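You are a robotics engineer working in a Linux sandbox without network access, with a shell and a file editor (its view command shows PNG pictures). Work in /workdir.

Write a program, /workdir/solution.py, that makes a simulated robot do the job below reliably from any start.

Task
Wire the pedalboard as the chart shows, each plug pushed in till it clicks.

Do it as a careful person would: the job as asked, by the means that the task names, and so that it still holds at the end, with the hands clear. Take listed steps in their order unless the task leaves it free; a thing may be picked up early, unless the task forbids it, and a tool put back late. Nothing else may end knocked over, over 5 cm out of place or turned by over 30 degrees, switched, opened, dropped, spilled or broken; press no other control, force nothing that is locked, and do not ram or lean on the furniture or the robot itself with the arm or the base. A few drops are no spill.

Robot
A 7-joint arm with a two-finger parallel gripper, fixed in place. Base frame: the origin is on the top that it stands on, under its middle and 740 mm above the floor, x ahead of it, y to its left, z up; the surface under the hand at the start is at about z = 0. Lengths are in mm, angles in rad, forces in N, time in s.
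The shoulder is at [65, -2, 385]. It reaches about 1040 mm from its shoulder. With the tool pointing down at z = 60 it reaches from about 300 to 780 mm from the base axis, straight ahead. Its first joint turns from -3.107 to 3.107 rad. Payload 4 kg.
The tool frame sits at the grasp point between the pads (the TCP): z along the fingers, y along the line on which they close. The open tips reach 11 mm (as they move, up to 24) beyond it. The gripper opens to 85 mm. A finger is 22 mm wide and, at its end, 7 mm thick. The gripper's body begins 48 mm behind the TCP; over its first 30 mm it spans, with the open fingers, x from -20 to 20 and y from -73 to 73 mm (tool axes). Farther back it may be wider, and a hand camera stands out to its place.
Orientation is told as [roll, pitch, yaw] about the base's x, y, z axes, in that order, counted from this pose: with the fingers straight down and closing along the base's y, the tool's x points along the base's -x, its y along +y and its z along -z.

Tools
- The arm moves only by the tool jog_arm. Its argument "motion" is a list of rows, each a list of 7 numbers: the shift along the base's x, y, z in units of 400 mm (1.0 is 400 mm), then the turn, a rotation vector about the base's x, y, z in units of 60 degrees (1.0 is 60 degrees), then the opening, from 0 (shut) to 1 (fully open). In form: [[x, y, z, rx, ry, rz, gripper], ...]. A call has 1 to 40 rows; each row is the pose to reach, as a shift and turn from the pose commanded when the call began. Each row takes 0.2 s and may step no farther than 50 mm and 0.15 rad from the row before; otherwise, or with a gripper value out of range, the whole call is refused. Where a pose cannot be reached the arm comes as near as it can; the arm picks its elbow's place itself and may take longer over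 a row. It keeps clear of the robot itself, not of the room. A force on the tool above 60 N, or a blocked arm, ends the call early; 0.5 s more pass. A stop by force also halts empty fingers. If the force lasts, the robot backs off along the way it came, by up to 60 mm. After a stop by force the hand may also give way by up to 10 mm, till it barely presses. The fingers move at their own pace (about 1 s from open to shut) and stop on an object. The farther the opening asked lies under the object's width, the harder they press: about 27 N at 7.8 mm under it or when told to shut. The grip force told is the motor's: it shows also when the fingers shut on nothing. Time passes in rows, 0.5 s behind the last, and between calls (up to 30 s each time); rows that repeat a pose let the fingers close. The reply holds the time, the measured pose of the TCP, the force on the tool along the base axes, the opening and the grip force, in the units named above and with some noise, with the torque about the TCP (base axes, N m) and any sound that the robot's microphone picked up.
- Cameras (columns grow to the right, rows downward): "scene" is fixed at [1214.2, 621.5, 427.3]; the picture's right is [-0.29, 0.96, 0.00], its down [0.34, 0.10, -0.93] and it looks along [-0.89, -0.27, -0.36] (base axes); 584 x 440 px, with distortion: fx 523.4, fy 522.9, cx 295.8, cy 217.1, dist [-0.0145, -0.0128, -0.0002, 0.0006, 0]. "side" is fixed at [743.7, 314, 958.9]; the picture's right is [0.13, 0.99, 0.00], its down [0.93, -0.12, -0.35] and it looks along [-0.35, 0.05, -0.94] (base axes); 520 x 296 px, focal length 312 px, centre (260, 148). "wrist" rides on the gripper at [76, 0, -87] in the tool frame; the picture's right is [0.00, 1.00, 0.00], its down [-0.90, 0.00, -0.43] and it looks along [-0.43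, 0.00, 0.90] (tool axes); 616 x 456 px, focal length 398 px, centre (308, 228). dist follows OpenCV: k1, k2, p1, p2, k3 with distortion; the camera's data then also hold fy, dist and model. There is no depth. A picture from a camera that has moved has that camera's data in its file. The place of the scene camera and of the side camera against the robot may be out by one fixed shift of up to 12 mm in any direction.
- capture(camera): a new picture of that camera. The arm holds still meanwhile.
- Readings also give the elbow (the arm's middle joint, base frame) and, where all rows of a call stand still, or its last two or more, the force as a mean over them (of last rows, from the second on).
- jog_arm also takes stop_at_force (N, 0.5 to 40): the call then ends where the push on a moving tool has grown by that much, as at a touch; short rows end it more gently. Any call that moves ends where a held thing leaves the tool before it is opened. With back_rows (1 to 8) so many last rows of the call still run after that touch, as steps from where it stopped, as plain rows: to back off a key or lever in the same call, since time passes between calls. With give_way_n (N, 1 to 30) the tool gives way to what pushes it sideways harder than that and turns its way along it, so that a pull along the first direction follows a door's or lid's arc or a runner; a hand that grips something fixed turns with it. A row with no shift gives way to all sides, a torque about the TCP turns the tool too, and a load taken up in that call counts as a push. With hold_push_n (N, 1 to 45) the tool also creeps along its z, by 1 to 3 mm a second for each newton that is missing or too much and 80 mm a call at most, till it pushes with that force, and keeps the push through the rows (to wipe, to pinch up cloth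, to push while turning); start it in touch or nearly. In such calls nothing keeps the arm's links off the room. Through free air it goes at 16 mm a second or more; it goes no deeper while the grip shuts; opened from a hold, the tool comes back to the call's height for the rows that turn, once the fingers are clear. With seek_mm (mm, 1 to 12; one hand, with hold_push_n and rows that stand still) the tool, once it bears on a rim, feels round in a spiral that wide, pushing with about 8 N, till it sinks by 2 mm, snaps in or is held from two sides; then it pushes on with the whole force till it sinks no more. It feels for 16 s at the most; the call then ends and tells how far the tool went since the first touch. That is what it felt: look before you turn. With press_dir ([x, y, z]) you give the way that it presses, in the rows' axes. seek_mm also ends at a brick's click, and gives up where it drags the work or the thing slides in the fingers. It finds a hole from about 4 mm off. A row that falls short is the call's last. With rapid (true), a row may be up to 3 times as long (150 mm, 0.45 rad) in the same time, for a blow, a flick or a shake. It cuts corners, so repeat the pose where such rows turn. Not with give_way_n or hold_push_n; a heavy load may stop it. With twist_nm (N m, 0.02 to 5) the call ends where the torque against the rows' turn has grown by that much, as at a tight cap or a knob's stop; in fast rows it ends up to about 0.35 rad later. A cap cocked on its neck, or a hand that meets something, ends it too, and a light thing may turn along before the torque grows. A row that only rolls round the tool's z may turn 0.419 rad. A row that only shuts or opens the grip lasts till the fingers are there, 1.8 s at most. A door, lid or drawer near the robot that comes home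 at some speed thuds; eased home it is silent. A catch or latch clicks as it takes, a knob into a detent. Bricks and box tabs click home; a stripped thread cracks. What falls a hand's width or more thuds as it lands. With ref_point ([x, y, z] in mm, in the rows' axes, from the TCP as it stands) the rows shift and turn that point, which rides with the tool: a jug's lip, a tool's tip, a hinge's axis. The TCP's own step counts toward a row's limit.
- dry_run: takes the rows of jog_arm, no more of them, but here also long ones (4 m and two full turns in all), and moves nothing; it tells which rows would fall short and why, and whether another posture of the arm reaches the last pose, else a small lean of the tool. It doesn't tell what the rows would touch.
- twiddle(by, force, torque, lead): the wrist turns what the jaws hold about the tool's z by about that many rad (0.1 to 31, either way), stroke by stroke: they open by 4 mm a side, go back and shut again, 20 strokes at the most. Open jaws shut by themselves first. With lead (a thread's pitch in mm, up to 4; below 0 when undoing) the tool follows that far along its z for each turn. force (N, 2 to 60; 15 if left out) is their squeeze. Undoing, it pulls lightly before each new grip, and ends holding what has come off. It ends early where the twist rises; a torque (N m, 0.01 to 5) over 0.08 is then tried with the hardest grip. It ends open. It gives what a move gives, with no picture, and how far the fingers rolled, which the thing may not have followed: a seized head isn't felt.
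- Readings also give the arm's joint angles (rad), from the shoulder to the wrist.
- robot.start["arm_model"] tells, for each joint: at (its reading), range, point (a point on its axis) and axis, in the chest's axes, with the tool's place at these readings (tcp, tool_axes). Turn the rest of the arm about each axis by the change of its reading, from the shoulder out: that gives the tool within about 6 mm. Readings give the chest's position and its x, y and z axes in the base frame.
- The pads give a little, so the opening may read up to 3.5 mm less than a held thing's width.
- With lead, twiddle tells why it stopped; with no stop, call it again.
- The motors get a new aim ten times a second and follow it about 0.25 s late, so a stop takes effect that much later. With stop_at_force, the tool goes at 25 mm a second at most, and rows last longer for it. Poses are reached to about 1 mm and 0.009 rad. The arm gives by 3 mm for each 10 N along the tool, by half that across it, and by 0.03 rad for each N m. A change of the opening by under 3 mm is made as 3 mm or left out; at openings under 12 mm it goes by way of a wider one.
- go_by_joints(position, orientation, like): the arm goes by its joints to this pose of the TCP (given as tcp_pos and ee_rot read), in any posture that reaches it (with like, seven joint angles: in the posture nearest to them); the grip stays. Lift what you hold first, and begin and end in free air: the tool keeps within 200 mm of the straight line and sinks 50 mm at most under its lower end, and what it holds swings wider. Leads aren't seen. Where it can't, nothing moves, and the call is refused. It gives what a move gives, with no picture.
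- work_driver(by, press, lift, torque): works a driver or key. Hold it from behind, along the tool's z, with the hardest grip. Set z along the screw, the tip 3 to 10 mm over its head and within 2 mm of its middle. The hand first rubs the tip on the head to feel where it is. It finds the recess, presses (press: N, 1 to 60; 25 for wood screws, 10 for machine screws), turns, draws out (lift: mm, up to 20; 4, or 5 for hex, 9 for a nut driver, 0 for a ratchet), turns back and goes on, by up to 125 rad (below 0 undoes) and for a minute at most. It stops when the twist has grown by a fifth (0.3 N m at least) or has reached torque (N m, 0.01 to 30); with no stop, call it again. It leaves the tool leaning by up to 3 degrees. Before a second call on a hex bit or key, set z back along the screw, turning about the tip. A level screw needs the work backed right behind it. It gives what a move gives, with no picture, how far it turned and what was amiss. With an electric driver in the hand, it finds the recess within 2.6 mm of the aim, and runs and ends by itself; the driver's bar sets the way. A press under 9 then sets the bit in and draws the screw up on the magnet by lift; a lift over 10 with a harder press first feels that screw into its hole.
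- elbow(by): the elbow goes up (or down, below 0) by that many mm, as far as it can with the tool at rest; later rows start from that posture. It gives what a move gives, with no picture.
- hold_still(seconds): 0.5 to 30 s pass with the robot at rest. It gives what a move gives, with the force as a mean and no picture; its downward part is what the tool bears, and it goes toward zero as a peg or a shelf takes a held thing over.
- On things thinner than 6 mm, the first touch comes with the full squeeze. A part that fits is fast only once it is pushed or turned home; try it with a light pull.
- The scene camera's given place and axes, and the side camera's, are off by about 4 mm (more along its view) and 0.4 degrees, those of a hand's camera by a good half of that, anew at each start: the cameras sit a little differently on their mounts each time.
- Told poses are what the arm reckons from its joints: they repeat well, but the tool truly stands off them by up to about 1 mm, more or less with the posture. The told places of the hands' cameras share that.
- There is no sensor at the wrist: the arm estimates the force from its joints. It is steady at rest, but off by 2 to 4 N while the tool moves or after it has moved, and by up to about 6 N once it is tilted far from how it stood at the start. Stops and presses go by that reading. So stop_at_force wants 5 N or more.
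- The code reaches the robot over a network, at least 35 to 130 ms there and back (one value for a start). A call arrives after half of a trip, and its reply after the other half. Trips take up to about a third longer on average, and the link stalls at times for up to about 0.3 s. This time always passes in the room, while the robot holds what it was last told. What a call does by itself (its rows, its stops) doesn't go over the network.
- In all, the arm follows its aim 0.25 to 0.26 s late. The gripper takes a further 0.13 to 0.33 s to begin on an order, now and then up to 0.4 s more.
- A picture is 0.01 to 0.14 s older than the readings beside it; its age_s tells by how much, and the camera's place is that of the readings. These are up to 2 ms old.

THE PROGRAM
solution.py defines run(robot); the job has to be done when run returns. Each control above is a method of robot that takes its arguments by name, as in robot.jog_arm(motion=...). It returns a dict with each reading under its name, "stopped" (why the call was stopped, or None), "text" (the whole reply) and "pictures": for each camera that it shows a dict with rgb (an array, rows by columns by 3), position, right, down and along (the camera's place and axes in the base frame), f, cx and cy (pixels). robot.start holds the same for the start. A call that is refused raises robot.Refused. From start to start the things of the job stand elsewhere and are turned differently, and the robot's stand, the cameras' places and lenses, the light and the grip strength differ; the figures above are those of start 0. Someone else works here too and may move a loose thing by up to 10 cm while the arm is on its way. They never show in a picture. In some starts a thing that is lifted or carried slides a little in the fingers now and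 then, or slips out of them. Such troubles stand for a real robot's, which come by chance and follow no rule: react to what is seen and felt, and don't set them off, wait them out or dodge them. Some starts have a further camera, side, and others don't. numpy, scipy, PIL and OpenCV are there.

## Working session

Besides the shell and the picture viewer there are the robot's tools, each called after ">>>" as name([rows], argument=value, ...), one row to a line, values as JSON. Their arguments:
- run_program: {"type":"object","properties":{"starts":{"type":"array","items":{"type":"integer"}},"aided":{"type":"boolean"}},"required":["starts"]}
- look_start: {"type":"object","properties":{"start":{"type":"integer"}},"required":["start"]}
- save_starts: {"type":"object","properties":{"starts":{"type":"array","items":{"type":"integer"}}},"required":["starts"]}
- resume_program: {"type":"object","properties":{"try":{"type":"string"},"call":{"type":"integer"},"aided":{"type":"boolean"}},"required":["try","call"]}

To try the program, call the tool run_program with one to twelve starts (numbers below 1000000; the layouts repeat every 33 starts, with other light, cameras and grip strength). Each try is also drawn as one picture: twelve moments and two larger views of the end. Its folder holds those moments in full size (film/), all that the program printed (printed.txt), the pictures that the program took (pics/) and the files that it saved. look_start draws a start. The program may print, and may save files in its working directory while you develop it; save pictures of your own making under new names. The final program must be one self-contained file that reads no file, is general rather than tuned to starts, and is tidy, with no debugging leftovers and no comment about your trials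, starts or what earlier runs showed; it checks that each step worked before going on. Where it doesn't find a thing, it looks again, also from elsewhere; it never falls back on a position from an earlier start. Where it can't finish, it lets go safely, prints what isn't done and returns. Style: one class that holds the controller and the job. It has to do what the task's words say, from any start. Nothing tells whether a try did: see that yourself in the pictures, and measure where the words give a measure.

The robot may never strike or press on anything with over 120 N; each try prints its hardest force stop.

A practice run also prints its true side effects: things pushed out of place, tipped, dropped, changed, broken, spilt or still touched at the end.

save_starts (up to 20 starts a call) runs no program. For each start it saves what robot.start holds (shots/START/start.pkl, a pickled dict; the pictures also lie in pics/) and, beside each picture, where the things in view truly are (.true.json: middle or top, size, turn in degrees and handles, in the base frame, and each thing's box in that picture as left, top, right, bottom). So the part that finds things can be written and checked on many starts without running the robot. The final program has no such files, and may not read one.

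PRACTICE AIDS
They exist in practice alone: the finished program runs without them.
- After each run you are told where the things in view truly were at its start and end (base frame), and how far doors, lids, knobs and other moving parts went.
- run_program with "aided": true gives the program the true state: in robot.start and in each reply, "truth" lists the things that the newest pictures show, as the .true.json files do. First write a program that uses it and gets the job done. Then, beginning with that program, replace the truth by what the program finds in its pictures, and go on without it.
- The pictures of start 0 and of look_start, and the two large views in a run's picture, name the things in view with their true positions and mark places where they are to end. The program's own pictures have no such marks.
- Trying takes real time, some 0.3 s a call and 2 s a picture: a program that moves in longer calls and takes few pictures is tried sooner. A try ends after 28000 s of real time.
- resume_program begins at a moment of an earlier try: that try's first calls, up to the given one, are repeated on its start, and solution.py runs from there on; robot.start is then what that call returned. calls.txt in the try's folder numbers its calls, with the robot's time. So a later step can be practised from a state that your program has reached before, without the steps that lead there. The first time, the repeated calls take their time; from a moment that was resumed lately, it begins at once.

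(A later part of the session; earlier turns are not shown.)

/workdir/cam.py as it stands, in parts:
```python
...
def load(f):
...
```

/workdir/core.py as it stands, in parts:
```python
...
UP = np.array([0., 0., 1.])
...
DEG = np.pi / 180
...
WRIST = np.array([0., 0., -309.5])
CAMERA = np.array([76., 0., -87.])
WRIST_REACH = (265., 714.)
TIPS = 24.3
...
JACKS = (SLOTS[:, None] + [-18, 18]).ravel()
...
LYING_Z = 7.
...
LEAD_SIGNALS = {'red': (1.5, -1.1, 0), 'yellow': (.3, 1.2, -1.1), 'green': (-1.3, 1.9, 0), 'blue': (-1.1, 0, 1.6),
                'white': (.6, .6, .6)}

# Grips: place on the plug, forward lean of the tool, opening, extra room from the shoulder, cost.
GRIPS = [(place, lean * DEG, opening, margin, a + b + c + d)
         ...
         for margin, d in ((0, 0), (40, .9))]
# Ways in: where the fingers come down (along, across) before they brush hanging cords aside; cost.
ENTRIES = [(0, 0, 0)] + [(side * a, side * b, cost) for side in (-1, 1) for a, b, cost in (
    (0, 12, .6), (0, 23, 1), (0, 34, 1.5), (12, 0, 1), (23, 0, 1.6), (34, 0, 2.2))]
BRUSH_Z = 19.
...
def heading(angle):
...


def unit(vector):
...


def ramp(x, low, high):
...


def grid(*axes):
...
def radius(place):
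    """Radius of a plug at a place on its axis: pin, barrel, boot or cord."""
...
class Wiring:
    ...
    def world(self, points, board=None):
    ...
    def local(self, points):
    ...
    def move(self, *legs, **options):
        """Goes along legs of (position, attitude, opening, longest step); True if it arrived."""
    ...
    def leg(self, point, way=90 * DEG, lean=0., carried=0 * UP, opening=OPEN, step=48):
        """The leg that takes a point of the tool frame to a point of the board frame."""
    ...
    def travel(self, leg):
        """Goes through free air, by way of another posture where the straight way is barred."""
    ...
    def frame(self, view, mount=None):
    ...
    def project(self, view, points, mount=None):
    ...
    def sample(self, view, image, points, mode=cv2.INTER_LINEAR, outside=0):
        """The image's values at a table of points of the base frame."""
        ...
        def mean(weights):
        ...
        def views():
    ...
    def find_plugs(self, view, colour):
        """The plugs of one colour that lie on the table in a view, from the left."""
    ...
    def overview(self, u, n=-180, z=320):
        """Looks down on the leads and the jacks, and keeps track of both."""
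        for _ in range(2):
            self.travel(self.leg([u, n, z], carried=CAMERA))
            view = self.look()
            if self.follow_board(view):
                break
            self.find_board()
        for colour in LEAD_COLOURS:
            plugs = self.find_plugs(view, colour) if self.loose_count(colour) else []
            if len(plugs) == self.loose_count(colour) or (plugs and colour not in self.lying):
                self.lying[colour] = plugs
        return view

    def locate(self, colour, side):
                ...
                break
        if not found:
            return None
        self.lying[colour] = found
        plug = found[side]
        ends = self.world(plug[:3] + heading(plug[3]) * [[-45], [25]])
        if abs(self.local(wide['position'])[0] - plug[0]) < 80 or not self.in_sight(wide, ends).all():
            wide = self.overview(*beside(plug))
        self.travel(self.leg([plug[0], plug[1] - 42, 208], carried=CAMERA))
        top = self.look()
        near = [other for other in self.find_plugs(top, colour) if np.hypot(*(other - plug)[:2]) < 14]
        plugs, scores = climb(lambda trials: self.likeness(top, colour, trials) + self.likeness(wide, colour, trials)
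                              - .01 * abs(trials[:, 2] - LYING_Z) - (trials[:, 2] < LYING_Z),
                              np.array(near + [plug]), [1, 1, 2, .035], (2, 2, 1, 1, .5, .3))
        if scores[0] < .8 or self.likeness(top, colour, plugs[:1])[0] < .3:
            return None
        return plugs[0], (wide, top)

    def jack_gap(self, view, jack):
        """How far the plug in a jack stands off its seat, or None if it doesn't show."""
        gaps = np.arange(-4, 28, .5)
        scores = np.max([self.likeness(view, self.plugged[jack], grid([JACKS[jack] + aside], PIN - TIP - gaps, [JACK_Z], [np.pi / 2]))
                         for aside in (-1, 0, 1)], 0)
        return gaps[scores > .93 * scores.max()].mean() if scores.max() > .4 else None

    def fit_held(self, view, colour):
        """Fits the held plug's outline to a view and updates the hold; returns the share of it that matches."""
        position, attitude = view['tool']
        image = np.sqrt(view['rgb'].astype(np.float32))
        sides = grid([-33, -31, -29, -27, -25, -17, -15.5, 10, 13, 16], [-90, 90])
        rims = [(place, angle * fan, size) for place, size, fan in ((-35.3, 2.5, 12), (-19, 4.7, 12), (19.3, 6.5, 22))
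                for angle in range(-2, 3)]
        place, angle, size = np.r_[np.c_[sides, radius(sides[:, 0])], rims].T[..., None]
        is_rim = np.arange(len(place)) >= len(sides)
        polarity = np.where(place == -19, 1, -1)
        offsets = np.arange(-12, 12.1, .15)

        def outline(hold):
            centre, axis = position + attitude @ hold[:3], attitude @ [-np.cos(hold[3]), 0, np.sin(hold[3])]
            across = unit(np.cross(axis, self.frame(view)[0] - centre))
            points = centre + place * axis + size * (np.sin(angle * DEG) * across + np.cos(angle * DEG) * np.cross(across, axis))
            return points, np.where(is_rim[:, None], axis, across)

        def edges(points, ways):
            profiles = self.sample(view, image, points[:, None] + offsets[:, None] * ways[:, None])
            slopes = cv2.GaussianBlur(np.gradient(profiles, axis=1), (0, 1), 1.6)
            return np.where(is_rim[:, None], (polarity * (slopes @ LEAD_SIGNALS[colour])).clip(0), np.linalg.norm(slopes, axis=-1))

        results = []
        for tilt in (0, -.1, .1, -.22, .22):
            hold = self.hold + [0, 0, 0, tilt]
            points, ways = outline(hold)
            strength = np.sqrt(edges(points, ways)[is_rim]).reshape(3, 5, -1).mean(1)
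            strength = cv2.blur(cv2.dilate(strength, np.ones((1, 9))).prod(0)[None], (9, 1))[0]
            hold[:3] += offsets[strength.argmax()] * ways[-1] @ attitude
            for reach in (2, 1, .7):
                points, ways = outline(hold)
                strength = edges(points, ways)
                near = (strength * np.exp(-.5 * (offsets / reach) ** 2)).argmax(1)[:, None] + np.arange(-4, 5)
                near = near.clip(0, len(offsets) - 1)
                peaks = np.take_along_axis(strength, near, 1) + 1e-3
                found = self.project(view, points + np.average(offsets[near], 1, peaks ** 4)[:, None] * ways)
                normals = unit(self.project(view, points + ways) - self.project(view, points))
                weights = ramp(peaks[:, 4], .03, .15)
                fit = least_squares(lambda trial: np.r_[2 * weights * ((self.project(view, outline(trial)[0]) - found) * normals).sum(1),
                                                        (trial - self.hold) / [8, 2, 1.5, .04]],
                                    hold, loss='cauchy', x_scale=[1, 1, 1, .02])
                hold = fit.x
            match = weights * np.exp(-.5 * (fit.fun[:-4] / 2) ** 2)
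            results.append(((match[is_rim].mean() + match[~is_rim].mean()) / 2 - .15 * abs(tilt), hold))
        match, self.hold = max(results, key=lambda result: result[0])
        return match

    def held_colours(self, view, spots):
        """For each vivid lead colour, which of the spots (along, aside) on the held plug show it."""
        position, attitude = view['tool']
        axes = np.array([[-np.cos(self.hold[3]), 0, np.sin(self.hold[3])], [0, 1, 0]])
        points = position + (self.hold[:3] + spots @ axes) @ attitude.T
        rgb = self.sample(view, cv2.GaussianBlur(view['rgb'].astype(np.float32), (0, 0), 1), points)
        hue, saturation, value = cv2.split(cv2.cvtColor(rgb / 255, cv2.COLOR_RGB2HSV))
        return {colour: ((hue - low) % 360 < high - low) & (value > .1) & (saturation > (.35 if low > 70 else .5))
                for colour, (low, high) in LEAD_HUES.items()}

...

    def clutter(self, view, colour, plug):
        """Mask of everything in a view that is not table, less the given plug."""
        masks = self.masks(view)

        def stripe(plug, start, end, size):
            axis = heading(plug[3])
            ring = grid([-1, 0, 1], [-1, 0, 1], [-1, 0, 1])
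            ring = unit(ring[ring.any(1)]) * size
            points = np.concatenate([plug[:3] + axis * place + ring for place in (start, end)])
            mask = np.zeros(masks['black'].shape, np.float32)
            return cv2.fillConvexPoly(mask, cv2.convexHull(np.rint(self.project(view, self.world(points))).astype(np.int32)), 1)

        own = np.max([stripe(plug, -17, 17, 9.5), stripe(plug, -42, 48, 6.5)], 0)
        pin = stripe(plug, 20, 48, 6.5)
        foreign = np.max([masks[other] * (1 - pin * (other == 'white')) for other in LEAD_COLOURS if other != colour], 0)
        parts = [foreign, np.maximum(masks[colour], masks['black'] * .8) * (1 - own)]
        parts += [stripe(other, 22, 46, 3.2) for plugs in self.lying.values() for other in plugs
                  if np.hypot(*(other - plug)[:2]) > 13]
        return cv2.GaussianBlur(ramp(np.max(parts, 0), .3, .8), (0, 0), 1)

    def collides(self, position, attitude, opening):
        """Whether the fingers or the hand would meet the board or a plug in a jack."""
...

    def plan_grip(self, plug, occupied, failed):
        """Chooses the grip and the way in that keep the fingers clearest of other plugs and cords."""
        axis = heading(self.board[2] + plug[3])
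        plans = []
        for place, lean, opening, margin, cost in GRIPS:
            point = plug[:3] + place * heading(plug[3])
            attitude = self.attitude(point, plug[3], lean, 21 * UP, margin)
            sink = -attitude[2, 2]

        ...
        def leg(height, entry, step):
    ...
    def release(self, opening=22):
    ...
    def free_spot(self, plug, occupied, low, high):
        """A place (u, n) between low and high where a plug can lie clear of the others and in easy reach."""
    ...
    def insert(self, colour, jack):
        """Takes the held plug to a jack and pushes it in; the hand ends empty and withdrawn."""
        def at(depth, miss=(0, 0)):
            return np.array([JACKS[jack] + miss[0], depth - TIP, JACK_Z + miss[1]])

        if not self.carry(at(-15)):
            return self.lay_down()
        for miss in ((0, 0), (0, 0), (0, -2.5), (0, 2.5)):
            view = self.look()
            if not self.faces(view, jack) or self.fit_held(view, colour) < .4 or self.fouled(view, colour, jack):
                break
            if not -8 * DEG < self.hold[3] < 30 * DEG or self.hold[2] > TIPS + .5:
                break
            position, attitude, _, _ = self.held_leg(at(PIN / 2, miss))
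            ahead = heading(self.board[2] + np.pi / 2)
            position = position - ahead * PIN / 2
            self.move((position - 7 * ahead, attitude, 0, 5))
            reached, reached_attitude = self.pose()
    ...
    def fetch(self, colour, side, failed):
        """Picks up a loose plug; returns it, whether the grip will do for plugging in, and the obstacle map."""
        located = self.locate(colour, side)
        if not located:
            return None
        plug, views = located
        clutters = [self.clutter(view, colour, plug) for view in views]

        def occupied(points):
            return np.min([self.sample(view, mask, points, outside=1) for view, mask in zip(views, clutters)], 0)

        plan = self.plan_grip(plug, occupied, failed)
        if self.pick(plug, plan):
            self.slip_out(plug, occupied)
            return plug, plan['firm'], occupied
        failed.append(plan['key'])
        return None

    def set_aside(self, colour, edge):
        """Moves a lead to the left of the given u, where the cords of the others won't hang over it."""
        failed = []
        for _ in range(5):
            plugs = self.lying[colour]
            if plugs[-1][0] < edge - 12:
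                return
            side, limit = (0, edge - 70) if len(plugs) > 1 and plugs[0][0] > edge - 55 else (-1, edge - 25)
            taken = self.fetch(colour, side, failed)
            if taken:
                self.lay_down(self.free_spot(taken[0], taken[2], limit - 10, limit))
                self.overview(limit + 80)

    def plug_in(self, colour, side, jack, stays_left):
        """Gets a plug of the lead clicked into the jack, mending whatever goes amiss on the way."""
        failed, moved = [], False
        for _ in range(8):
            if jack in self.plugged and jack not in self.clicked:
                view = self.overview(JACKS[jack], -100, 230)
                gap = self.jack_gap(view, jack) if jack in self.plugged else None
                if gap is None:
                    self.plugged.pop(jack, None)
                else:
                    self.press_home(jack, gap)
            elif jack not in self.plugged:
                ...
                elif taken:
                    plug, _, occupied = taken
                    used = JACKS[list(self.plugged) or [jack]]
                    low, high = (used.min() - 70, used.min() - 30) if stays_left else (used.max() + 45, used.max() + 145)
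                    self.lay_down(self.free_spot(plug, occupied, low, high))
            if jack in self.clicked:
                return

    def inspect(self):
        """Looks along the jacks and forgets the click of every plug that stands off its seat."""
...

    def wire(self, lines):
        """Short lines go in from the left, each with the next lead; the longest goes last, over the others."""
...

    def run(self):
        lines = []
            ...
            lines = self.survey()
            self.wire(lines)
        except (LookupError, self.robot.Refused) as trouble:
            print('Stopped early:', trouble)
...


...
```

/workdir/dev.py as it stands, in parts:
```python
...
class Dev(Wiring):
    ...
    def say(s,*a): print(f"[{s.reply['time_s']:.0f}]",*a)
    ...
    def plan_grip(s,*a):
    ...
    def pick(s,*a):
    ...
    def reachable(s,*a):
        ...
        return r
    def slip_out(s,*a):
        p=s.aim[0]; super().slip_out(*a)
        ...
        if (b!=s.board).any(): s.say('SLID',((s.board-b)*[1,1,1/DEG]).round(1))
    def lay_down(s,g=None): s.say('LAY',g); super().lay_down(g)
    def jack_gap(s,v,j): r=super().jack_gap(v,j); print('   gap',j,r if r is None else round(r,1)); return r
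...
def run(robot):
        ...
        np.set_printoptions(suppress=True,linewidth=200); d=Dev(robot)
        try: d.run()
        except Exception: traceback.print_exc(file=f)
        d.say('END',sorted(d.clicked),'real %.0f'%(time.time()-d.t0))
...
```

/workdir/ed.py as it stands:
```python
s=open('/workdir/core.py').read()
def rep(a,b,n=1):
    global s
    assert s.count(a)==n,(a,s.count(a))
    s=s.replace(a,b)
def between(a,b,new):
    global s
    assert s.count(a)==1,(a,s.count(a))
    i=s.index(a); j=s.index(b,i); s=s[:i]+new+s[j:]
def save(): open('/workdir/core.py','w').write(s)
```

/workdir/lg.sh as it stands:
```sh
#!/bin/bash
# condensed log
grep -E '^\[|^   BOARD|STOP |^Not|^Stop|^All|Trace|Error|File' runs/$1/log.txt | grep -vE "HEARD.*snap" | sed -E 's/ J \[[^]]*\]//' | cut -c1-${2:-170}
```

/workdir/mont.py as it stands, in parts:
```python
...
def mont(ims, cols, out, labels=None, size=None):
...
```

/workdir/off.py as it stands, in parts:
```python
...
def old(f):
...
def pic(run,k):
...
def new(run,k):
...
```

View /workdir/v/b.png

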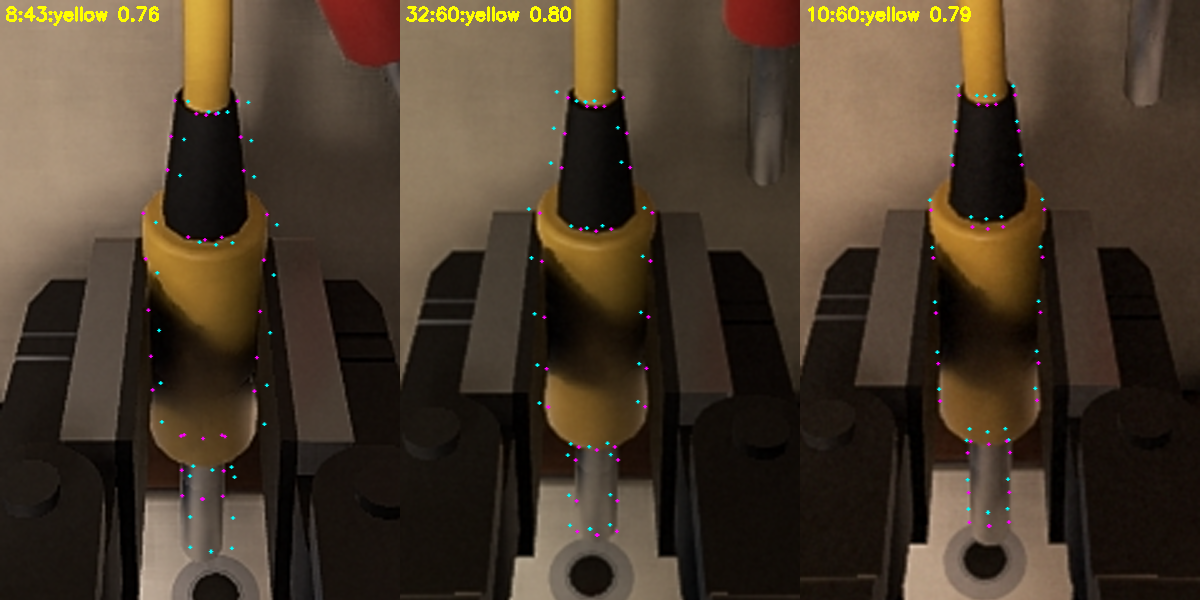

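View /workdir/v/a.png

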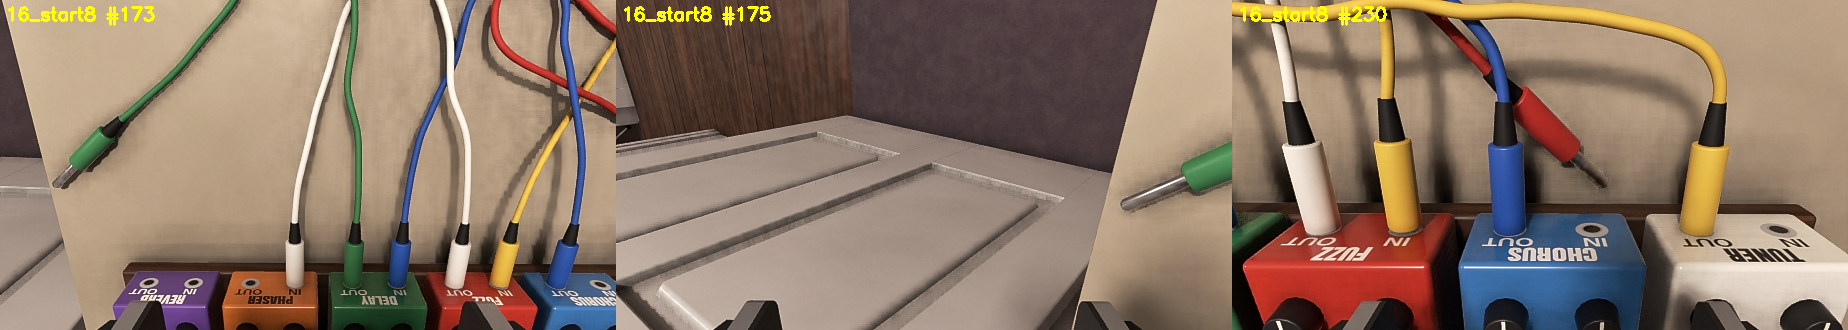

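```bash
cd /workdir && python - <<'E'
from ed import *
between("    def fit_held(self","    def held_colours",'''    def fit_held(self, view, colour):
        """Fits the held plug's outline to a view and updates the hold; returns how well it matches, up to 1."""
        position, attitude = view['tool']
        image = np.sqrt(view['rgb'].astype(np.float32))
        rims = [(place, angle * fan, size) for place, size, fan in ((-35.3, 2.5, 12), (-19, 4.7, 12), (19.3, 6.5, 22))
                for angle in range(-2, 3)]
        sides = grid([-33, -31, -29, -27, -25, -17, -15.5, 10, 13, 16], [-90, 90])
        place, angle, size = np.r_[rims, np.c_[sides, radius(sides[:, 0])]].T[..., None]
        is_rim = abs(angle) < 90
        signals = np.where(~is_rim & (place < -19), LEAD_SIGNALS['white'],
                           np.where(place == -19, 1, -1) * LEAD_SIGNALS[colour])
        offsets = np.arange(-12, 12.1, .15)

        def outline(hold):
            centre, axis = position + attitude @ hold[:3], attitude @ [-np.cos(hold[3]), 0, np.sin(hold[3])]
            across = unit(np.cross(axis, self.frame(view)[0] - centre))
            points = centre + place * axis + size * (np.sin(angle * DEG) * across + np.cos(angle * DEG) * np.cross(across, axis))
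            return points, np.where(is_rim, axis, np.sign(angle) * across)

        def edges(points, ways):
            profiles = self.sample(view, image, points[:, None] + offsets[:, None] * ways[:, None])
            return (cv2.GaussianBlur(np.gradient(profiles, axis=1), (0, 1), 1.6) * signals[:, None]).sum(-1).clip(0)

        def agreed(strengths):
            return offsets[cv2.blur(cv2.dilate(strengths, np.ones((1, 9))).prod(0)[None], (9, 1)).argmax()]

        results = []
        for tilt in (0, -.08, .08, -.16, .16, -.26, .26):
            hold = self.hold + [0, 0, 0, tilt]
            points, ways = outline(hold)
            hold[:3] += agreed(np.sqrt(edges(points, ways)[:15]).reshape(3, 5, -1).mean(1)) * ways[0] @ attitude
            points, ways = outline(hold)
            boot = edges(points, ways)[15:25].reshape(5, 2, -1).mean(0) * (abs(offsets) < 4)
            hold[:3] += agreed(np.array([boot[0], boot[1, ::-1]])) * ways[15] @ attitude
            for reach in (1.5, .8, .6):
                points, ways = outline(hold)
                strength = edges(points, ways)
                near = (strength * np.exp(-.5 * (offsets / reach) ** 2)).argmax(1)[:, None] + np.arange(-4, 5)
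                near = near.clip(0, len(offsets) - 1)
                peaks = np.take_along_axis(strength, near, 1) + 1e-3
                found = self.project(view, points + np.average(offsets[near], 1, peaks ** 4)[:, None] * ways)
                normals = unit(self.project(view, points + ways) - self.project(view, points))
                weights = ramp(peaks[:, 4], .02, .1)

                def misfit(trial):
                    gaps = 2 * weights * ((self.project(view, outline(trial)[0]) - found) * normals).sum(1)
                    return np.r_[gaps / (1 + gaps ** 2 / 4) ** .3, (trial - self.hold) / [8, 2, 1, .06]]

                fit = least_squares(misfit, hold, x_scale=[1, 1, 1, .02])
                hold = fit.x
            match = (weights * np.exp(-.5 * (fit.fun[:-4] / 1.5) ** 2)).reshape(7, 5).mean(1)
            results.append((match[:3].prod() ** .33 * (1 + match[3:].mean()) / 2 - .2 * abs(hold[3] - self.hold[3]), hold))
        match, self.hold = max(results, key=lambda result: result[0])
        return match

''')
save()
E
time python t11.py '013_*' '016_*'
```

```text
151 rms [0.3 0.7 0.6 0.5] match min [51. 53. 55. 55. 56. 58. 60. 60.]
start14 77 yellow [-0.1  0.3 -0.4  0.6] m 0.53 up 1.6 true 1 dz 1.5
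start14 260 red [ 0.5  1.  -0.7  1.3] m 0.72 up -3.7 true -5 dz -0.1
start27 173 red [-0.3 -0.6 -0.1 -0.7] m 0.73 up 4.3 true 5 dz 0.4
start10 150 yellow [-0.3  0.5  0.1 -0.6] m 0.60 up -7.6 true -7 dz -1.3
start11 202 green [-0.2  0.1  0.1  0.1] m 0.76 up -5.9 true -6 dz -3.9
start18 139 blue [-0.1  0.9 -0.1  0.6] m 0.69 up -6.4 true -7 dz -2.2
start20 121 blue [ 0.3 -0.5  0.6 -0.7] m 0.55 up 0.3 true 1 dz 0.3
start20 141 white [-0.3 -1.4  2.  -0.6] m 0.73 up 0.4 true 1 dz 3.9
start20 163 white [-0.1 -2.2  1.8 -1.1] m 0.76 up 1.9 true 3 dz 2.8
start20 244 red [ 0.6  0.4 -0.5  1. ] m 0.80 up -5.0 true -6 dz -1.3
start28 26 yellow [ 0.1  0.8 -0.3 -0.8] m 0.55 up 4.2 true 5 dz -0.8
start28 46 yellow [-0.4  0.3 -0.  -0.3] m 0.56 up -8.3 true -8 dz -1.6
start6 238 red [ 0.6 -0.8  0.   0.3] m 0.58 up -0.7 true 1 dz -0.6
start8 43 yellow [-0.1 -0.1 -0.5  0. ] m 0.51 up -1.0 true 1 dz -1.0
real	0m50.277s
user	0m48.739s
sys	0m0.467s
```

```bash
cd /workdir && python - <<'E'
from ed import *
rep("self.fit_held(view, colour) < .4","self.fit_held(view, colour) < .3")
rep("self.travel(self.leg([u, n, z], carried=CAMERA))","self.travel(self.leg([u, n, 0], carried=CAMERA + z * UP))")
rep("self.travel(self.leg([plug[0], plug[1] - 42, 208], carried=CAMERA))","self.travel(self.leg(plug[:3], carried=CAMERA + [-42, 0, 201]))")
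rep("- .01 * abs(trials[:, 2] - LYING_Z)","- .02 * abs(trials[:, 2] - LYING_Z)")
between("# Grips: place","# Ways in:",'''# Places to grip a plug, with their cost. Only those on the barrel serve to plug it in.
PLACES = ((-3, 0), (-7, .2), (1, .3), (-10, .6), (-30, 4), (34, 4.5))
CORD_COST = 7
# Ways to hold the tool: forward lean, extra room from the shoulder, opening; cost.
STANCES = [(lean * DEG, margin, opening, a + b + c) for lean, a in ((10, 0), (3, .4), (24, 3))
           for margin, b in ((0, 0), (40, .9)) for opening, c in ((23, 0), (18, .7))]
''')
rep('''    def jack_gap(self''','''    def trace_cord(self, view, colour, plug):
        """Places (u, n, z, heading) on the cord behind a plug, where it shows in a view from above."""
        masks = self.masks(view)
        bends = np.repeat(grid(*[np.linspace(-.3, .3, 13)] * 3), 4, 1)
        ways = plug[3] + bends.cumsum(1)
        points = np.r_[plug[:2], LYING_Z] - 36 * heading(plug[3]) - 6 * heading(ways).cumsum(1)
        shown = self.sample(view, np.maximum(masks[colour], .4 * masks['leads']), self.world(points))
        best = np.argmax(shown.mean(1) - .3 * abs(bends).mean(1))
        return np.c_[points[best], ways[best]][shown[best] > .6]

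    def jack_gap(self''')
rep('''    def clutter(self, view, colour, plug):
        """Mask of everything in a view that is not table, less the given plug."""''','''    def clutter(self, view, colour, plug, cord):
        """Mask of everything in a view that is not table, less the given plug and the stretch of cord behind it."""''')
rep("own = np.max([stripe(plug, -17, 17, 9.5), stripe(plug, -42, 48, 6.5)], 0)",
    "own = np.max([stripe(plug, -17, 17, 9.5), stripe(plug, -42, 48, 6.5)] + [stripe(spot, -3, 3, 6.5) for spot in cord], 0)")
between("    def plan_grip(self","    def slip_out",'''    def plan_grip(self, plug, cord, occupied, failed):
        """Chooses the grip and the way in that keep the fingers clearest of other plugs and cords."""
        holds = [(place, plug + np.r_[place * heading(plug[3]), 0], float(radius(np.array(place))), cost)
                 for place, cost in PLACES]
        holds += [('cord', spot, 2.5, CORD_COST) for spot in cord[1::2]]
        plans = []
        for (place, spot, size, cost), (lean, margin, opening, extra) in itertools.product(holds, STANCES):
            axis = heading(self.board[2] + spot[3])
            attitude = self.attitude(spot[:3], spot[3], lean, 21 * UP, margin)

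            def lowest(half_width):
                return 11 * abs(attitude[2, 0]) + (half_width + 7) * abs(attitude[2, 1])

            opening -= 1.4 * (7 - size)
            depth = min((spot[2] - .3 - lowest(size)) / -attitude[2, 2], 10)
            position = self.world(spot[:3]) - (TIPS - depth) * attitude[:, 2]
            bite = depth + 8 * abs(np.tan(lean))
            firm = size == 7 and bite > 2.2 and lean < 20 * DEG
            cost += extra + 4 * ramp(-bite, -4.5, 1) + 2 * (size == 7 and not firm)
            cost += 20 * self.collides(position, attitude, opening) + 10 * (place == 'cord') * lean
            reach = np.linalg.norm(position + attitude @ WRIST - self.shoulder)
            cost += .5 * abs(reach - np.clip(reach, WRIST_REACH[0] - 5, WRIST_REACH[1] + 5))
            beside = opening / 2 + np.array([.5, 3.5, 6.5])
            pads = grid(np.linspace(-11, 11, 7), np.r_[-beside, beside], TIPS - np.array([3, 9]))
            cost += 40 * occupied(position + pads.reshape(-1, 2, 3) @ attitude.T).max(1).mean()
            column = grid(np.linspace(-13, 13, 8), np.linspace(-1, 1, 11) * (opening / 2 + 7), TIPS - np.arange(21, 52, 6))
            for along, aside, detour in ENTRIES:
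                entry = along * axis + aside * np.cross(UP, axis)
                hanging = occupied(position + entry + column.reshape(-1, 6, 3) @ attitude.T).max(1).mean()
                total = cost + detour + 25 * hanging
                total += sum(.6 * (place != 'cord') + .6 * (place == old[0]) + .6 * ((along, aside) == old[1:])
                             + ((place, along, aside) == old) for old in failed)
                if detour and self.collides(position + entry + BRUSH_Z * UP, attitude, opening):
                    total += 20
                plans.append(dict(cost=total, key=(place, along, aside), stance=(lean, margin), position=position,
                                  attitude=attitude, entry=entry, opening=opening, firm=firm, width=2 * size,
                                  rest=lowest(opening / 2) - lowest(size)))
        plans.sort(key=lambda plan: plan['cost'])
        while True:
            plan = plans[0]
            plans = [other for other in plans if other['stance'] != plan['stance']]
            if not plans or self.reachable(plan['position'], plan['attitude']):
                return plan

    def tug(self):
        """Drags the gripped cord back from the board, so that its plug comes out into the open."""
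        position, attitude = self.aim
        away = unit(attitude[:, 0] * [1, 1, 0] - .8 * heading(self.board[2] + np.pi / 2))
        self.move((position + 2 * UP, attitude, 0, 4), (position + 70 * away + 3 * UP, attitude, 0, 5), stop_at_force=9)
        self.release()

''')
between("        clutters = [self.clutter","    def set_aside",'''        cord = self.trace_cord(views[-1], colour, plug)
        clutters = [self.clutter(view, colour, plug, cord) for view in views]

        def occupied(points):
            return np.min([self.sample(view, mask, points, outside=1) for view, mask in zip(views, clutters)], 0)

        plan = self.plan_grip(plug, cord, occupied, failed)
        if not self.pick(plug, plan):
            failed.append(plan['key'])
        elif plan['key'][0] == 'cord':
            self.tug()
            failed.clear()
        else:
            self.slip_out(plug, occupied)
            return plug, plan['firm'], occupied
        return None

''')
rep('''                    used = JACKS[list(self.plugged) or [jack]]
                    low, high = (used.min() - 70, used.min() - 30) if stays_left else (used.max() + 45, used.max() + 145)
                    self.lay_down(self.free_spot(plug, occupied, low, high))
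''','''                    used = JACKS[list(self.plugged) or [jack]]
                    if JACKS[jack] > used.min() and stays_left and colour in self.plugged.values():
                        span = JACKS[jack] - 20, JACKS[jack] + 20
                    else:
                        span = (used.min() - 70, used.min() - 30) if stays_left else (used.max() + 45, used.max() + 145)
                    self.lay_down(self.free_spot(plug, occupied, *span))
''')
rep("failed, moved = [], False","failed = []")
save()
d=open('dev.py').read()
d=d.replace("    def lay_down(","    def tug(s): s.say('TUG'); super().tug()\n    def lay_down(",1)
open('dev.py','w').write(d)
E
cat > t12.py <<'E'
# replay locate+plan on a logged pair of views: run:wide:top:colour
from off import *
import sys,time
from mont import mont
np.set_printoptions(suppress=True,linewidth=200,precision=1)
ims=[]
for a in sys.argv[1:]:
    run,kw,kt,col=a.split(':'); _,w=new(run,int(kw)); s,t=new(run,int(kt)); s.reachable=lambda *a:True; t0=time.time()
    P=s.find_plugs(t,col) or s.find_plugs(w,col); plug=P[0]; cord=s.trace_cord(t,col,plug); cl=[s.clutter(v,col,plug,cord) for v in(w,t)]
    occ=lambda P:np.min([s.sample(x,m,P,outside=1) for x,m in zip((w,t),cl)],0)
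    p=s.plan_grip(plug,cord,occ,[]); print(plug,len(cord),{k:p[k] for k in('cost','key','opening','firm','stance')},s.local(p['position']),round(time.time()-t0,1))
    im=t['rgb'][:330,:,::-1].copy()
    for x,y in s.project(t,s.world(cord[:,:3])): cv2.circle(im,(int(x),int(y)),2,(255,255,0),-1)
    for sd in(-1,1): cv2.polylines(im,[s.project(t,p['position']+np.array([[x,sd*(p['opening']/2+y),TIPS] for x,y in((-11,0),(11,0),(11,7),(-11,7))])@p['attitude'].T).astype(np.int32)],True,(255,0,255),1)
    ims.append(im)
mont(ims,3,'v/a.png')
E
python t12.py 016_start8:228:230:red; grep -n -E "LOOK" runs/016_start28/log.txt | tail -8 | cut -c1-40
```

```text
[-122.   -36.1    7.     2.4] 5 {'cost': np.float64(23.929188826680182), 'key': (1, 0, 34), 'opening': 18.0, 'firm': True, 'stance': (0.05235987755982989, 0)} [-122.   -36.1   25.1] 1.3
262:   LOOK#190 insert 
278:   LOOK#202 overview y(-186,-18,44;9
281:   LOOK#204 overview y(-186,-18,44;9
284:   LOOK#206 locate 
295:   LOOK#215 insert 
308:   LOOK#224 overview y(-186,-19,44;9
315:   LOOK#226 overview y(-186,-18,44;9
321:   LOOK#228 overview y(-186,-18,44;9
```

View /workdir/v/a.png

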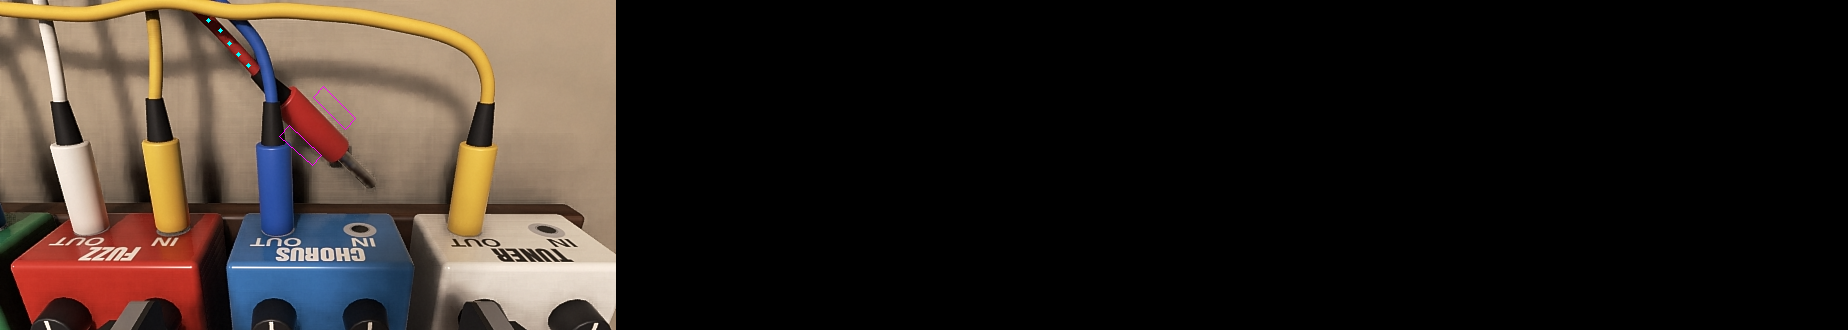

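```bash
cd /workdir && python - <<'E'
from ed import *
rep("carried=CAMERA + [-42, 0, 201]","carried=CAMERA + [-72, 0, 208]")
rep("cost += 20 * self.collides","cost += 60 * self.collides")
rep("                    total += 20\n","                    total += 60\n")
between("    def wire(self","    def run(self",'''    def plan_steps(self, lines):
        """Short lines go in from the left, each with the next lead; the longest goes last, over the others."""
        for place in ((0, -190, 410), (-130, -190), (130, -190), (0, -290, 400)):
            if sum(len(plugs) for plugs in self.lying.values()) < 2 * len(lines):
                self.overview(*place)
        colours = sorted(self.lying, key=lambda colour: np.mean(self.lying[colour], 0)[0])
        if len(colours) < len(lines):
            raise LookupError('too few leads were found')
        *short, longest = sorted(lines, key=lambda line: (line[1] - line[0], line[0]))
        steps = [(colour, 0, jack, False) for colour, line in zip(colours[1:], short) for jack in line]
        return steps + [(colours[0], -1, jack, True) for jack in longest[::-1]]

    def wire(self, steps):
        for _ in range(3):
            for colour, side, jack, stays_left in steps:
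                if jack not in self.clicked:
                    self.plug_in(colour, side, jack, stays_left)
            self.inspect()
            if len(self.clicked) == len(steps):
                return

''')
rep("            self.wire(lines)\n","""            steps = self.plan_steps(lines)
            self.set_aside(steps[-1][0], JACKS[min(lines)[0]])
            self.wire(steps)
""")
save()
d=open('dev.py').read()
d=d.replace("        try: d.run()\n","""        try:
            if 'RESUME' in globals():
                d.__dict__.update(pickle.load(open('/workdir/runs/%s/v%03d.pkl'%RESUME,'rb'))['state']); d.k=RESUME[1]
                d.wire([(c,0,j,False) for c,l in (('yellow',(1,4)),('blue',(3,6)),('white',(5,8)),('green',(7,10))) for j in l]+[('red',-1,9,True),('red',-1,2,True)])
            else: d.run()
""")
open('dev.py','w').write(d)
E
cat > b.sh <<'E'
#!/bin/bash
cat core.py dev.py > solution.py
[ -n "$1" ] && echo "RESUME=('$1',$2)" >> solution.py
python -c "import ast;ast.parse(open('solution.py').read())"
E
chmod +x b.sh; ./b.sh 016_start8 226; sed -n 224,228p runs/016_start8/calls.txt
```

```text
224 382.0 s jog_arm
225 384.1 s jog_arm
226 384.2 s capture
227 385.8 s jog_arm
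228 385.9 s capture
```

>>> resume_program(try="016_start8", call=226, aided=true)

```text
start 8: the program ran to its end; ended at 971 s after 325 calls; force stops 0; side effects: none; picture: runs/017_start8/film.png
truly, at the start (base frame, mm): red patch lead middle [539.0, -92.0, 7.0]; red patch plug middle [430.0, -5.0, 7.0], turned 44.0 degrees; red patch plug middle [466.0, 26.0, 7.0], turned 36.0 degrees; yellow patch lead middle [563.0, -53.0, 11.0]; yellow patch plug middle [558.0, 76.0, 7.0], turned -173.0 degrees; yellow patch plug middle [610.0, 71.0, 7.0], turned 157.0 degrees; blue patch lead middle [673.0, -75.0, 3.0]; blue patch plug middle [641.0, 58.0, 7.0], turned 3.0 degrees; blue patch plug middle [689.0, 61.0, 7.0], turned 3.0 degrees; white patch lead middle [759.0, -69.0, 3.0]; white patch plug middle [745.0, 67.0, 7.0], turned -4.0 degrees; white patch plug middle [793.0, 63.0, 7.0], turned -4.0 degrees; green patch lead middle [902.0, -64.0, 3.0]; green patch plug middle [862.0, 68.0, 7.0], turned 7.0 degrees; green patch plug middle [910.0, 74.0, 7.0], turned 7.0 degrees; pedalboard middle [634.0, 234.0, 43.0], turned 2.0 degrees
truly, at the end (base frame, mm): red patch lead middle [659.0, 69.0, 30.0]; red patch plug middle [496.0, 123.0, 9.0], turned 65.0 degrees; red patch plug middle [778.0, 156.0, 44.0], turned 1.0 degrees; yellow patch lead middle [578.0, 81.0, 40.0]; yellow patch plug middle [451.0, 144.0, 44.0], turned -177.0 degrees; yellow patch plug middle [578.0, 148.0, 44.0], turned 3.0 degrees; blue patch lead middle [621.0, 42.0, 22.0]; blue patch plug middle [532.0, 147.0, 44.0], turned 3.0 degrees; blue patch plug middle [660.0, 151.0, 44.0], turned 3.0 degrees; white patch lead middle [686.0, 23.0, 20.0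]; white patch plug middle [614.0, 150.0, 44.0], turned 3.0 degrees; white patch plug middle [742.0, 155.0, 44.0], turned 2.0 degrees; green patch lead middle [763.0, 25.0, 23.0]; green patch plug middle [696.0, 153.0, 44.0], turned 3.0 degrees; green patch plug middle [824.0, 158.0, 44.0], turned 2.0 degrees; pedalboard middle [634.0, 234.0, 43.0], turned 2.0 degrees
9 clicked
```

```bash
cd /workdir; ./lg.sh 017_start8 150 | sed -E 's/STOP stopped in row ([0-9]+).*/STOP r\1/; s/err \[[^]]*\] [^ ]+ F/F/; s/  */ /g' | head -60; grep LOOK runs/017_start8/log.txt | sed -E 's/ [ybwg]\([^)]*\)//g; s/  */ /g; s/LOOK//' | tr '\n' ' ' | cut -c1-1500
```

```text
[384] STEP green 0 10 real 0
[388] LOCATE green [ 263. -101. 7. 39.] err [ 0.2 -2.3 0. ] -1
[388] PLAN (-30, 0, 0) cost 5.4 open 18 lean 9 roll -21 LOOSE
[406] PICK FAILED
[412] LOCATE green [ 269. -104. 7. 32.] err [-0.2 -2.2 0. ] -1
[412] PLAN (-3, 0, -12) cost 7.0 open 23 lean 24 roll -10 LOOSE
[424] LAY [ 186. -105.]
[445] LOCATE green [ 196. -107. 7. 44.] err [-0. -2.4 0. ] -1
[445] PLAN (-3, 0, 0) cost 1.2 open 23 lean 10 roll -7 firm
[462] HELD 0.84 [-2.1 -1.3 21.6 10.5] moved [ 0.7 -1.3 -0.6 0.6] tiperr [ 1.1 -1.6 0.3]
[470] PUSH from 10 peak 11 click
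[475] STEP red -1 2 real 266
[479] LOCATE red [-120. -38. 11. 135.] err [ 1.9 0.6 -4.9] 8
[479] PLAN ('cord', 0, 34) cost 11.4 open 17 lean 3 roll -0 LOOSE
[497] PICK FAILED
[501] LOCATE red [-117. -29. 7. 138.] err [ 0.4 1.8 -4.9] 4
[501] PLAN ('cord', 0, 23) cost 10.4 open 12 lean 3 roll 0 LOOSE
[519] PICK FAILED
[524] LOCATE red [-125. -31. 8. 144.] err [ 1.2 -0.3 -2. ] 4
[524] PLAN ('cord', 0, 34) cost 12.2 open 17 lean 3 roll 0 LOOSE
[542] PICK FAILED
[546] LOCATE red [-125. -24. 7. 148.] err [ 1.4 -0.4 -3. ] 3
[546] PLAN ('cord', 0, 23) cost 13.8 open 17 lean 10 roll 0 LOOSE
[565] PICK FAILED
[569] LOCATE red [-114. -25. 7. 145.] err [ 0.8 -0.1 -3. ] 2
[569] PLAN ('cord', 0, 23) cost 15.8 open 17 lean 10 roll 0 LOOSE
[588] PICK FAILED
[594] LOCATE red [-126. -29. 7. 145.] err [ 0.9 -0.9 -1.7] 4
[594] PLAN ('cord', 0, 34) cost 16.2 open 17 lean 3 roll -0 LOOSE
 jog#343 24 stop=8 at [-40.3 -94.8 30.2] F [-2.5 -0.3 3. ] w 17.2 STOP r24
[610] PICK FAILED
[615] LOCATE red [-138. -33. 7. 153.] err [ 1.2 -0.3 -3. ] 4
[615] PLAN (-3, 0, 0) cost 64.0 open 23 lean 10 roll -0 firm
 jog#353 18 stop=8 at [-129.7 -37.7 50.8] F [-0.6 0.2 2.3] w 22.5 STOP r11
[628] PICK FAILED
[634] LOCATE red [-139. -33. 7. 153.] err [ 0.5 -0.1 -3. ] 4
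[634] PLAN ('cord', 0, 34) cost 21.6 open 12 lean 10 roll -0 LOOSE
 jog#363 24 stop=8 at [-44.6 -85.2 32.5] F [-1.7 -1.1 4.8] w 12.4 STOP r24
[649] PICK FAILED
[656] STEP red -1 2 real 1166
[661] LOCATE red [-141. -30. 7. 150.] err [ 0.4 0.3 -1.7] 3
[661] PLAN ('cord', 0, 23) cost 17.1 open 17 lean 24 roll -0 LOOSE
[680] PICK FAILED
[684] LOCATE red [-135. -30. 7. 153.] err [ 0.8 0.3 -3. ] 4
[684] PLAN ('cord', 0, 34) cost 19.0 open 12 lean 24 roll -0 LOOSE
[704] PICK FAILED
[708] LOCATE red [-135. -34. 7. 154.] err [ 1. 0.4 -1.7] 4
[708] PLAN (-3, 0, 0) cost 62.1 open 23 lean 3 roll -0 firm
 jog#403 18 stop=8 at [-130.3 -35.8 52.5] F [-2.3 -0.1 1.3] w 22.5 STOP r11
[720] PICK FAILED
[725] LOCATE red [-134. -34. 7. 154.] err [ 1.2 0.4 -1.7] 4
[725] PLAN (1, 0, 0) cost 63.3 open 23 lean 10 roll 0 firm
 jog#413 18 stop=8 at [-125. -38.2 72.5] F [-3.6 1.4 1.6] w 22.9 STOP r7
[735] PICK FAILED
[740] LOCATE red [-135. -34. 7. 154.] err [ 1. 0.4 -1.7] 4
[740] PLAN ('cord', 0, 34) cost 29.2 open 12 lean 24 roll -0 LOOSE
[758] PICK FAILED
[763] LOCATE red [-141. -40. 7. 160.] err [ 0.8 -0.5 -3. ] 4
[763] PLAN (-3, 0, 12) cost 64.2 open 23 lean 10 roll -0 firm
 jog#435 20 stop=8 at [-131.9 -44.2 40.6] F [-0.3 -0.4 1.3] w 22.5 STOP r17
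 #228 overview r(-122,-39,16;127) r(140,-19,44;89)  #230 locate   #240 overview r(-122,-39,16;127) r(140,-18,44;89)  #242 locate   #255 overview r(-122,-39,16;127) r(140,-18,44;89)  #257 overview r(-122,-39,16;127) r(140,-18,44;89)  #259 locate   #267 insert   #277 overview r(-122,-39,16;127) r(140,-18,44;89)  #279 locate   #289 overview r(-118,-31,12;134) r(140,-18,44;89)  #291 locate   #301 overview r(-126,-30,10;140) r(140,-18,44;89)  #303 locate   #313 overview r(-126,-24,10;145) r(140,-18,44;89)  #315 locate   #325 overview r(-115,-25,10;143) r(140,-18,44;89)  #327 locate   #337 overview r(-127,-28,9;141) r(140,-18,44;89)  #339 locate   #347 overview r(-140,-33,10;149) r(140,-18,44;89)  #349 locate   #357 overview r(-140,-33,10;149) r(140,-18,44;89)  #359 locate   #367 overview r(-141,-30,9;148) r(140,-18,44;89)  #369 overview r(-141,-30,9;148) r(140,-18,44;89)  #371 overview r(-142,-30,9;148) r(140,-18,44;89)  #373 overview r(-142,-30,9;148) r(140,-18,44;89)  #375 locate   #385 overview r(-136,-30,10;149) r(140,-18,44;89)  #387 locate   #397 overview r(-136,-34,9;150) r(140,-18,44;89)  #399 locate   #407 overview r(-136,-34,9;150) r(140,-18,44;89)  #409 locate   #417 overview r(-135,-34,9;150) r(140,-18,44;89)  #419 locate   #429 overview r(-142,-39,10;156) r(140,-18,44;89)  #431 locate   #439 overview r(-141,-39,10;156) r(140,-18,44;90)  #441 locate   #449 overview r(-141,-39,10;156) r(140,-18,44;90)  #451 locate   #459 overview r(-141,-39,10;156) r(140,-18,44;90)  #46
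```

```bash
cd /workdir && grep -B8 "PICK FAILED" runs/017_start8/log.txt | sed -E 's/ J \[[^]]*\]//; s/  */ /g' | grep -E "jog" | sed -n '1,24p' | cut -c1-120; python - <<'E'
from off import *
from mont import mont
import os
os.remove('v/a.png')
ks=[277,279,291,315,349,230]
mont([cv2.imread(pic('017_start8',k))[:300] for k in ks],3,'v/a.png',ks)
E
```

```text
 jog#232 7 at [195.3 -98.5 121.8] err [ 0.3 0.5 -0.2] 0.3 F [-0.2 0.8 0. ] w 18.1 
 jog#233 2 at [ 206.7 -102.8 99.1] err [1.6 0.8 2.9] 0.2 F [-0.2 0.6 0.8] w 18.1 
 jog#234 18 stop=8 at [ 229.3 -115.7 29.1] err [-1. -0.4 -2.1] 0.3 F [-0.6 0.6 0.5] w 18.1 
 jog#235 1 at [ 231.4 -115.2 28.4] err [-0.1 0.5 0.2] 0.3 F [-1.5 1.4 1. ] w 18.1 
 jog#236 1 at [ 233.5 -114.1 32.1] err [2. 1.7 3.9] 0.3 F [0.5 0.6 1.5] w 0.0 
 jog#237 1 at [ 231.8 -115.9 28.5] err [ 0.3 -0.2 0.3] 0.2 F [0.5 0.1 2.1] w 17.6 
 jog#238 13 stop=9 at [194.5 -99.1 121.4] err [-0.5 -0. -0.6] 0.2 F [-0.4 0.8 -1.6] w 18.1 
 jog#281 5 at [ -84.2 -115.7 122.2] err [0.4 1.3 0.2] 0.5 F [-0.3 0.6 0.6] w 16.4 
 jog#282 2 at [ -85.2 -115. 92.5] err [ 0.3 0.8 -0.6] 0.4 F [-1.1 0.4 -0.3] w 16.4 
 jog#283 24 stop=8 at [-62.3 -92.3 26.8] err [-0.7 -0.9 0.7] 0.4 F [-3.8 -2.3 3.3] w 15.5 
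 jog#284 1 at [-62. -91.8 25.4] err [-0.3 -0.4 0.3] 0.4 F [-3.4 -3.4 3.8] w 15.5 
 jog#285 1 at [-61.2 -90.8 24.9] err [ 0.4 0.6 -0.2] 0.4 F [ 0.4 -0.9 1.2] w 0.0 
 jog#286 1 at [-64.2 -92.1 24.5] err [-2.5 -0.7 -0.6] 0.6 F [-4. -1.6 3. ] w 16.0 
 jog#287 13 stop=9 at [-58.7 -94.5 122.2] err [-0.3 0.8 0.2] 0.2 F [ 0.2 1.2 -0.4] w 16.8 
 jog#293 6 at [ -58. -112.7 121.7] err [ 0.5 -0. -0.3] 0.4 F [-0.5 0.5 1.7] w 12.0 
 jog#294 2 at [ -58.8 -111. 93.2] err [0.8 0.6 0.1] 0.4 F [-0.6 2. 0.4] w 12.0 
 jog#295 22 stop=8 at [-44.8 -92.4 28.7] err [0.2 1. 2.6] 0.4 F [-3.3 -0.2 6. ] w 12.8 
 jog#296 1 at [-44.8 -92.7 26.6] err [0.3 0.7 1.5] 0.4 F [-2.2 -0.4 7.2] w 13.2 
 jog#297 1 at [-44.7 -93.4 26.9] err [ 0.2 -0.3 1.2] 0.3 F [-2.2 0.6 7.2] w 0.0 
 jog#298 1 at [-45.7 -93.9 28.6] err [-0.8 -0.8 2.9] 0.4 F [-1.2 -0.6 2.5] w 11.5 
 jog#299 13 stop=9 at [-41.5 -96.7 120. ] err [-0. 0.1 -2. ] 0.4 F [0.3 0.6 0.4] w 12.0 
 jog#305 6 at [ -63.4 -121.2 120.8] err [-0.3 -0.4 -1.2] 0.5 F [0.4 1.6 1.1] w 16.8 
 jog#306 2 at [ -63.8 -120.3 92.9] err [ 0.4 -0.6 -0.2] 0.3 F [-0.6 0.9 0.6] w 16.8 
 jog#307 24 stop=8 at [-43.1 -94. 27.8] err [-0.3 -0.9 1.7] 0.3 F [-3. 0.3 5.2] w 17.2 
```

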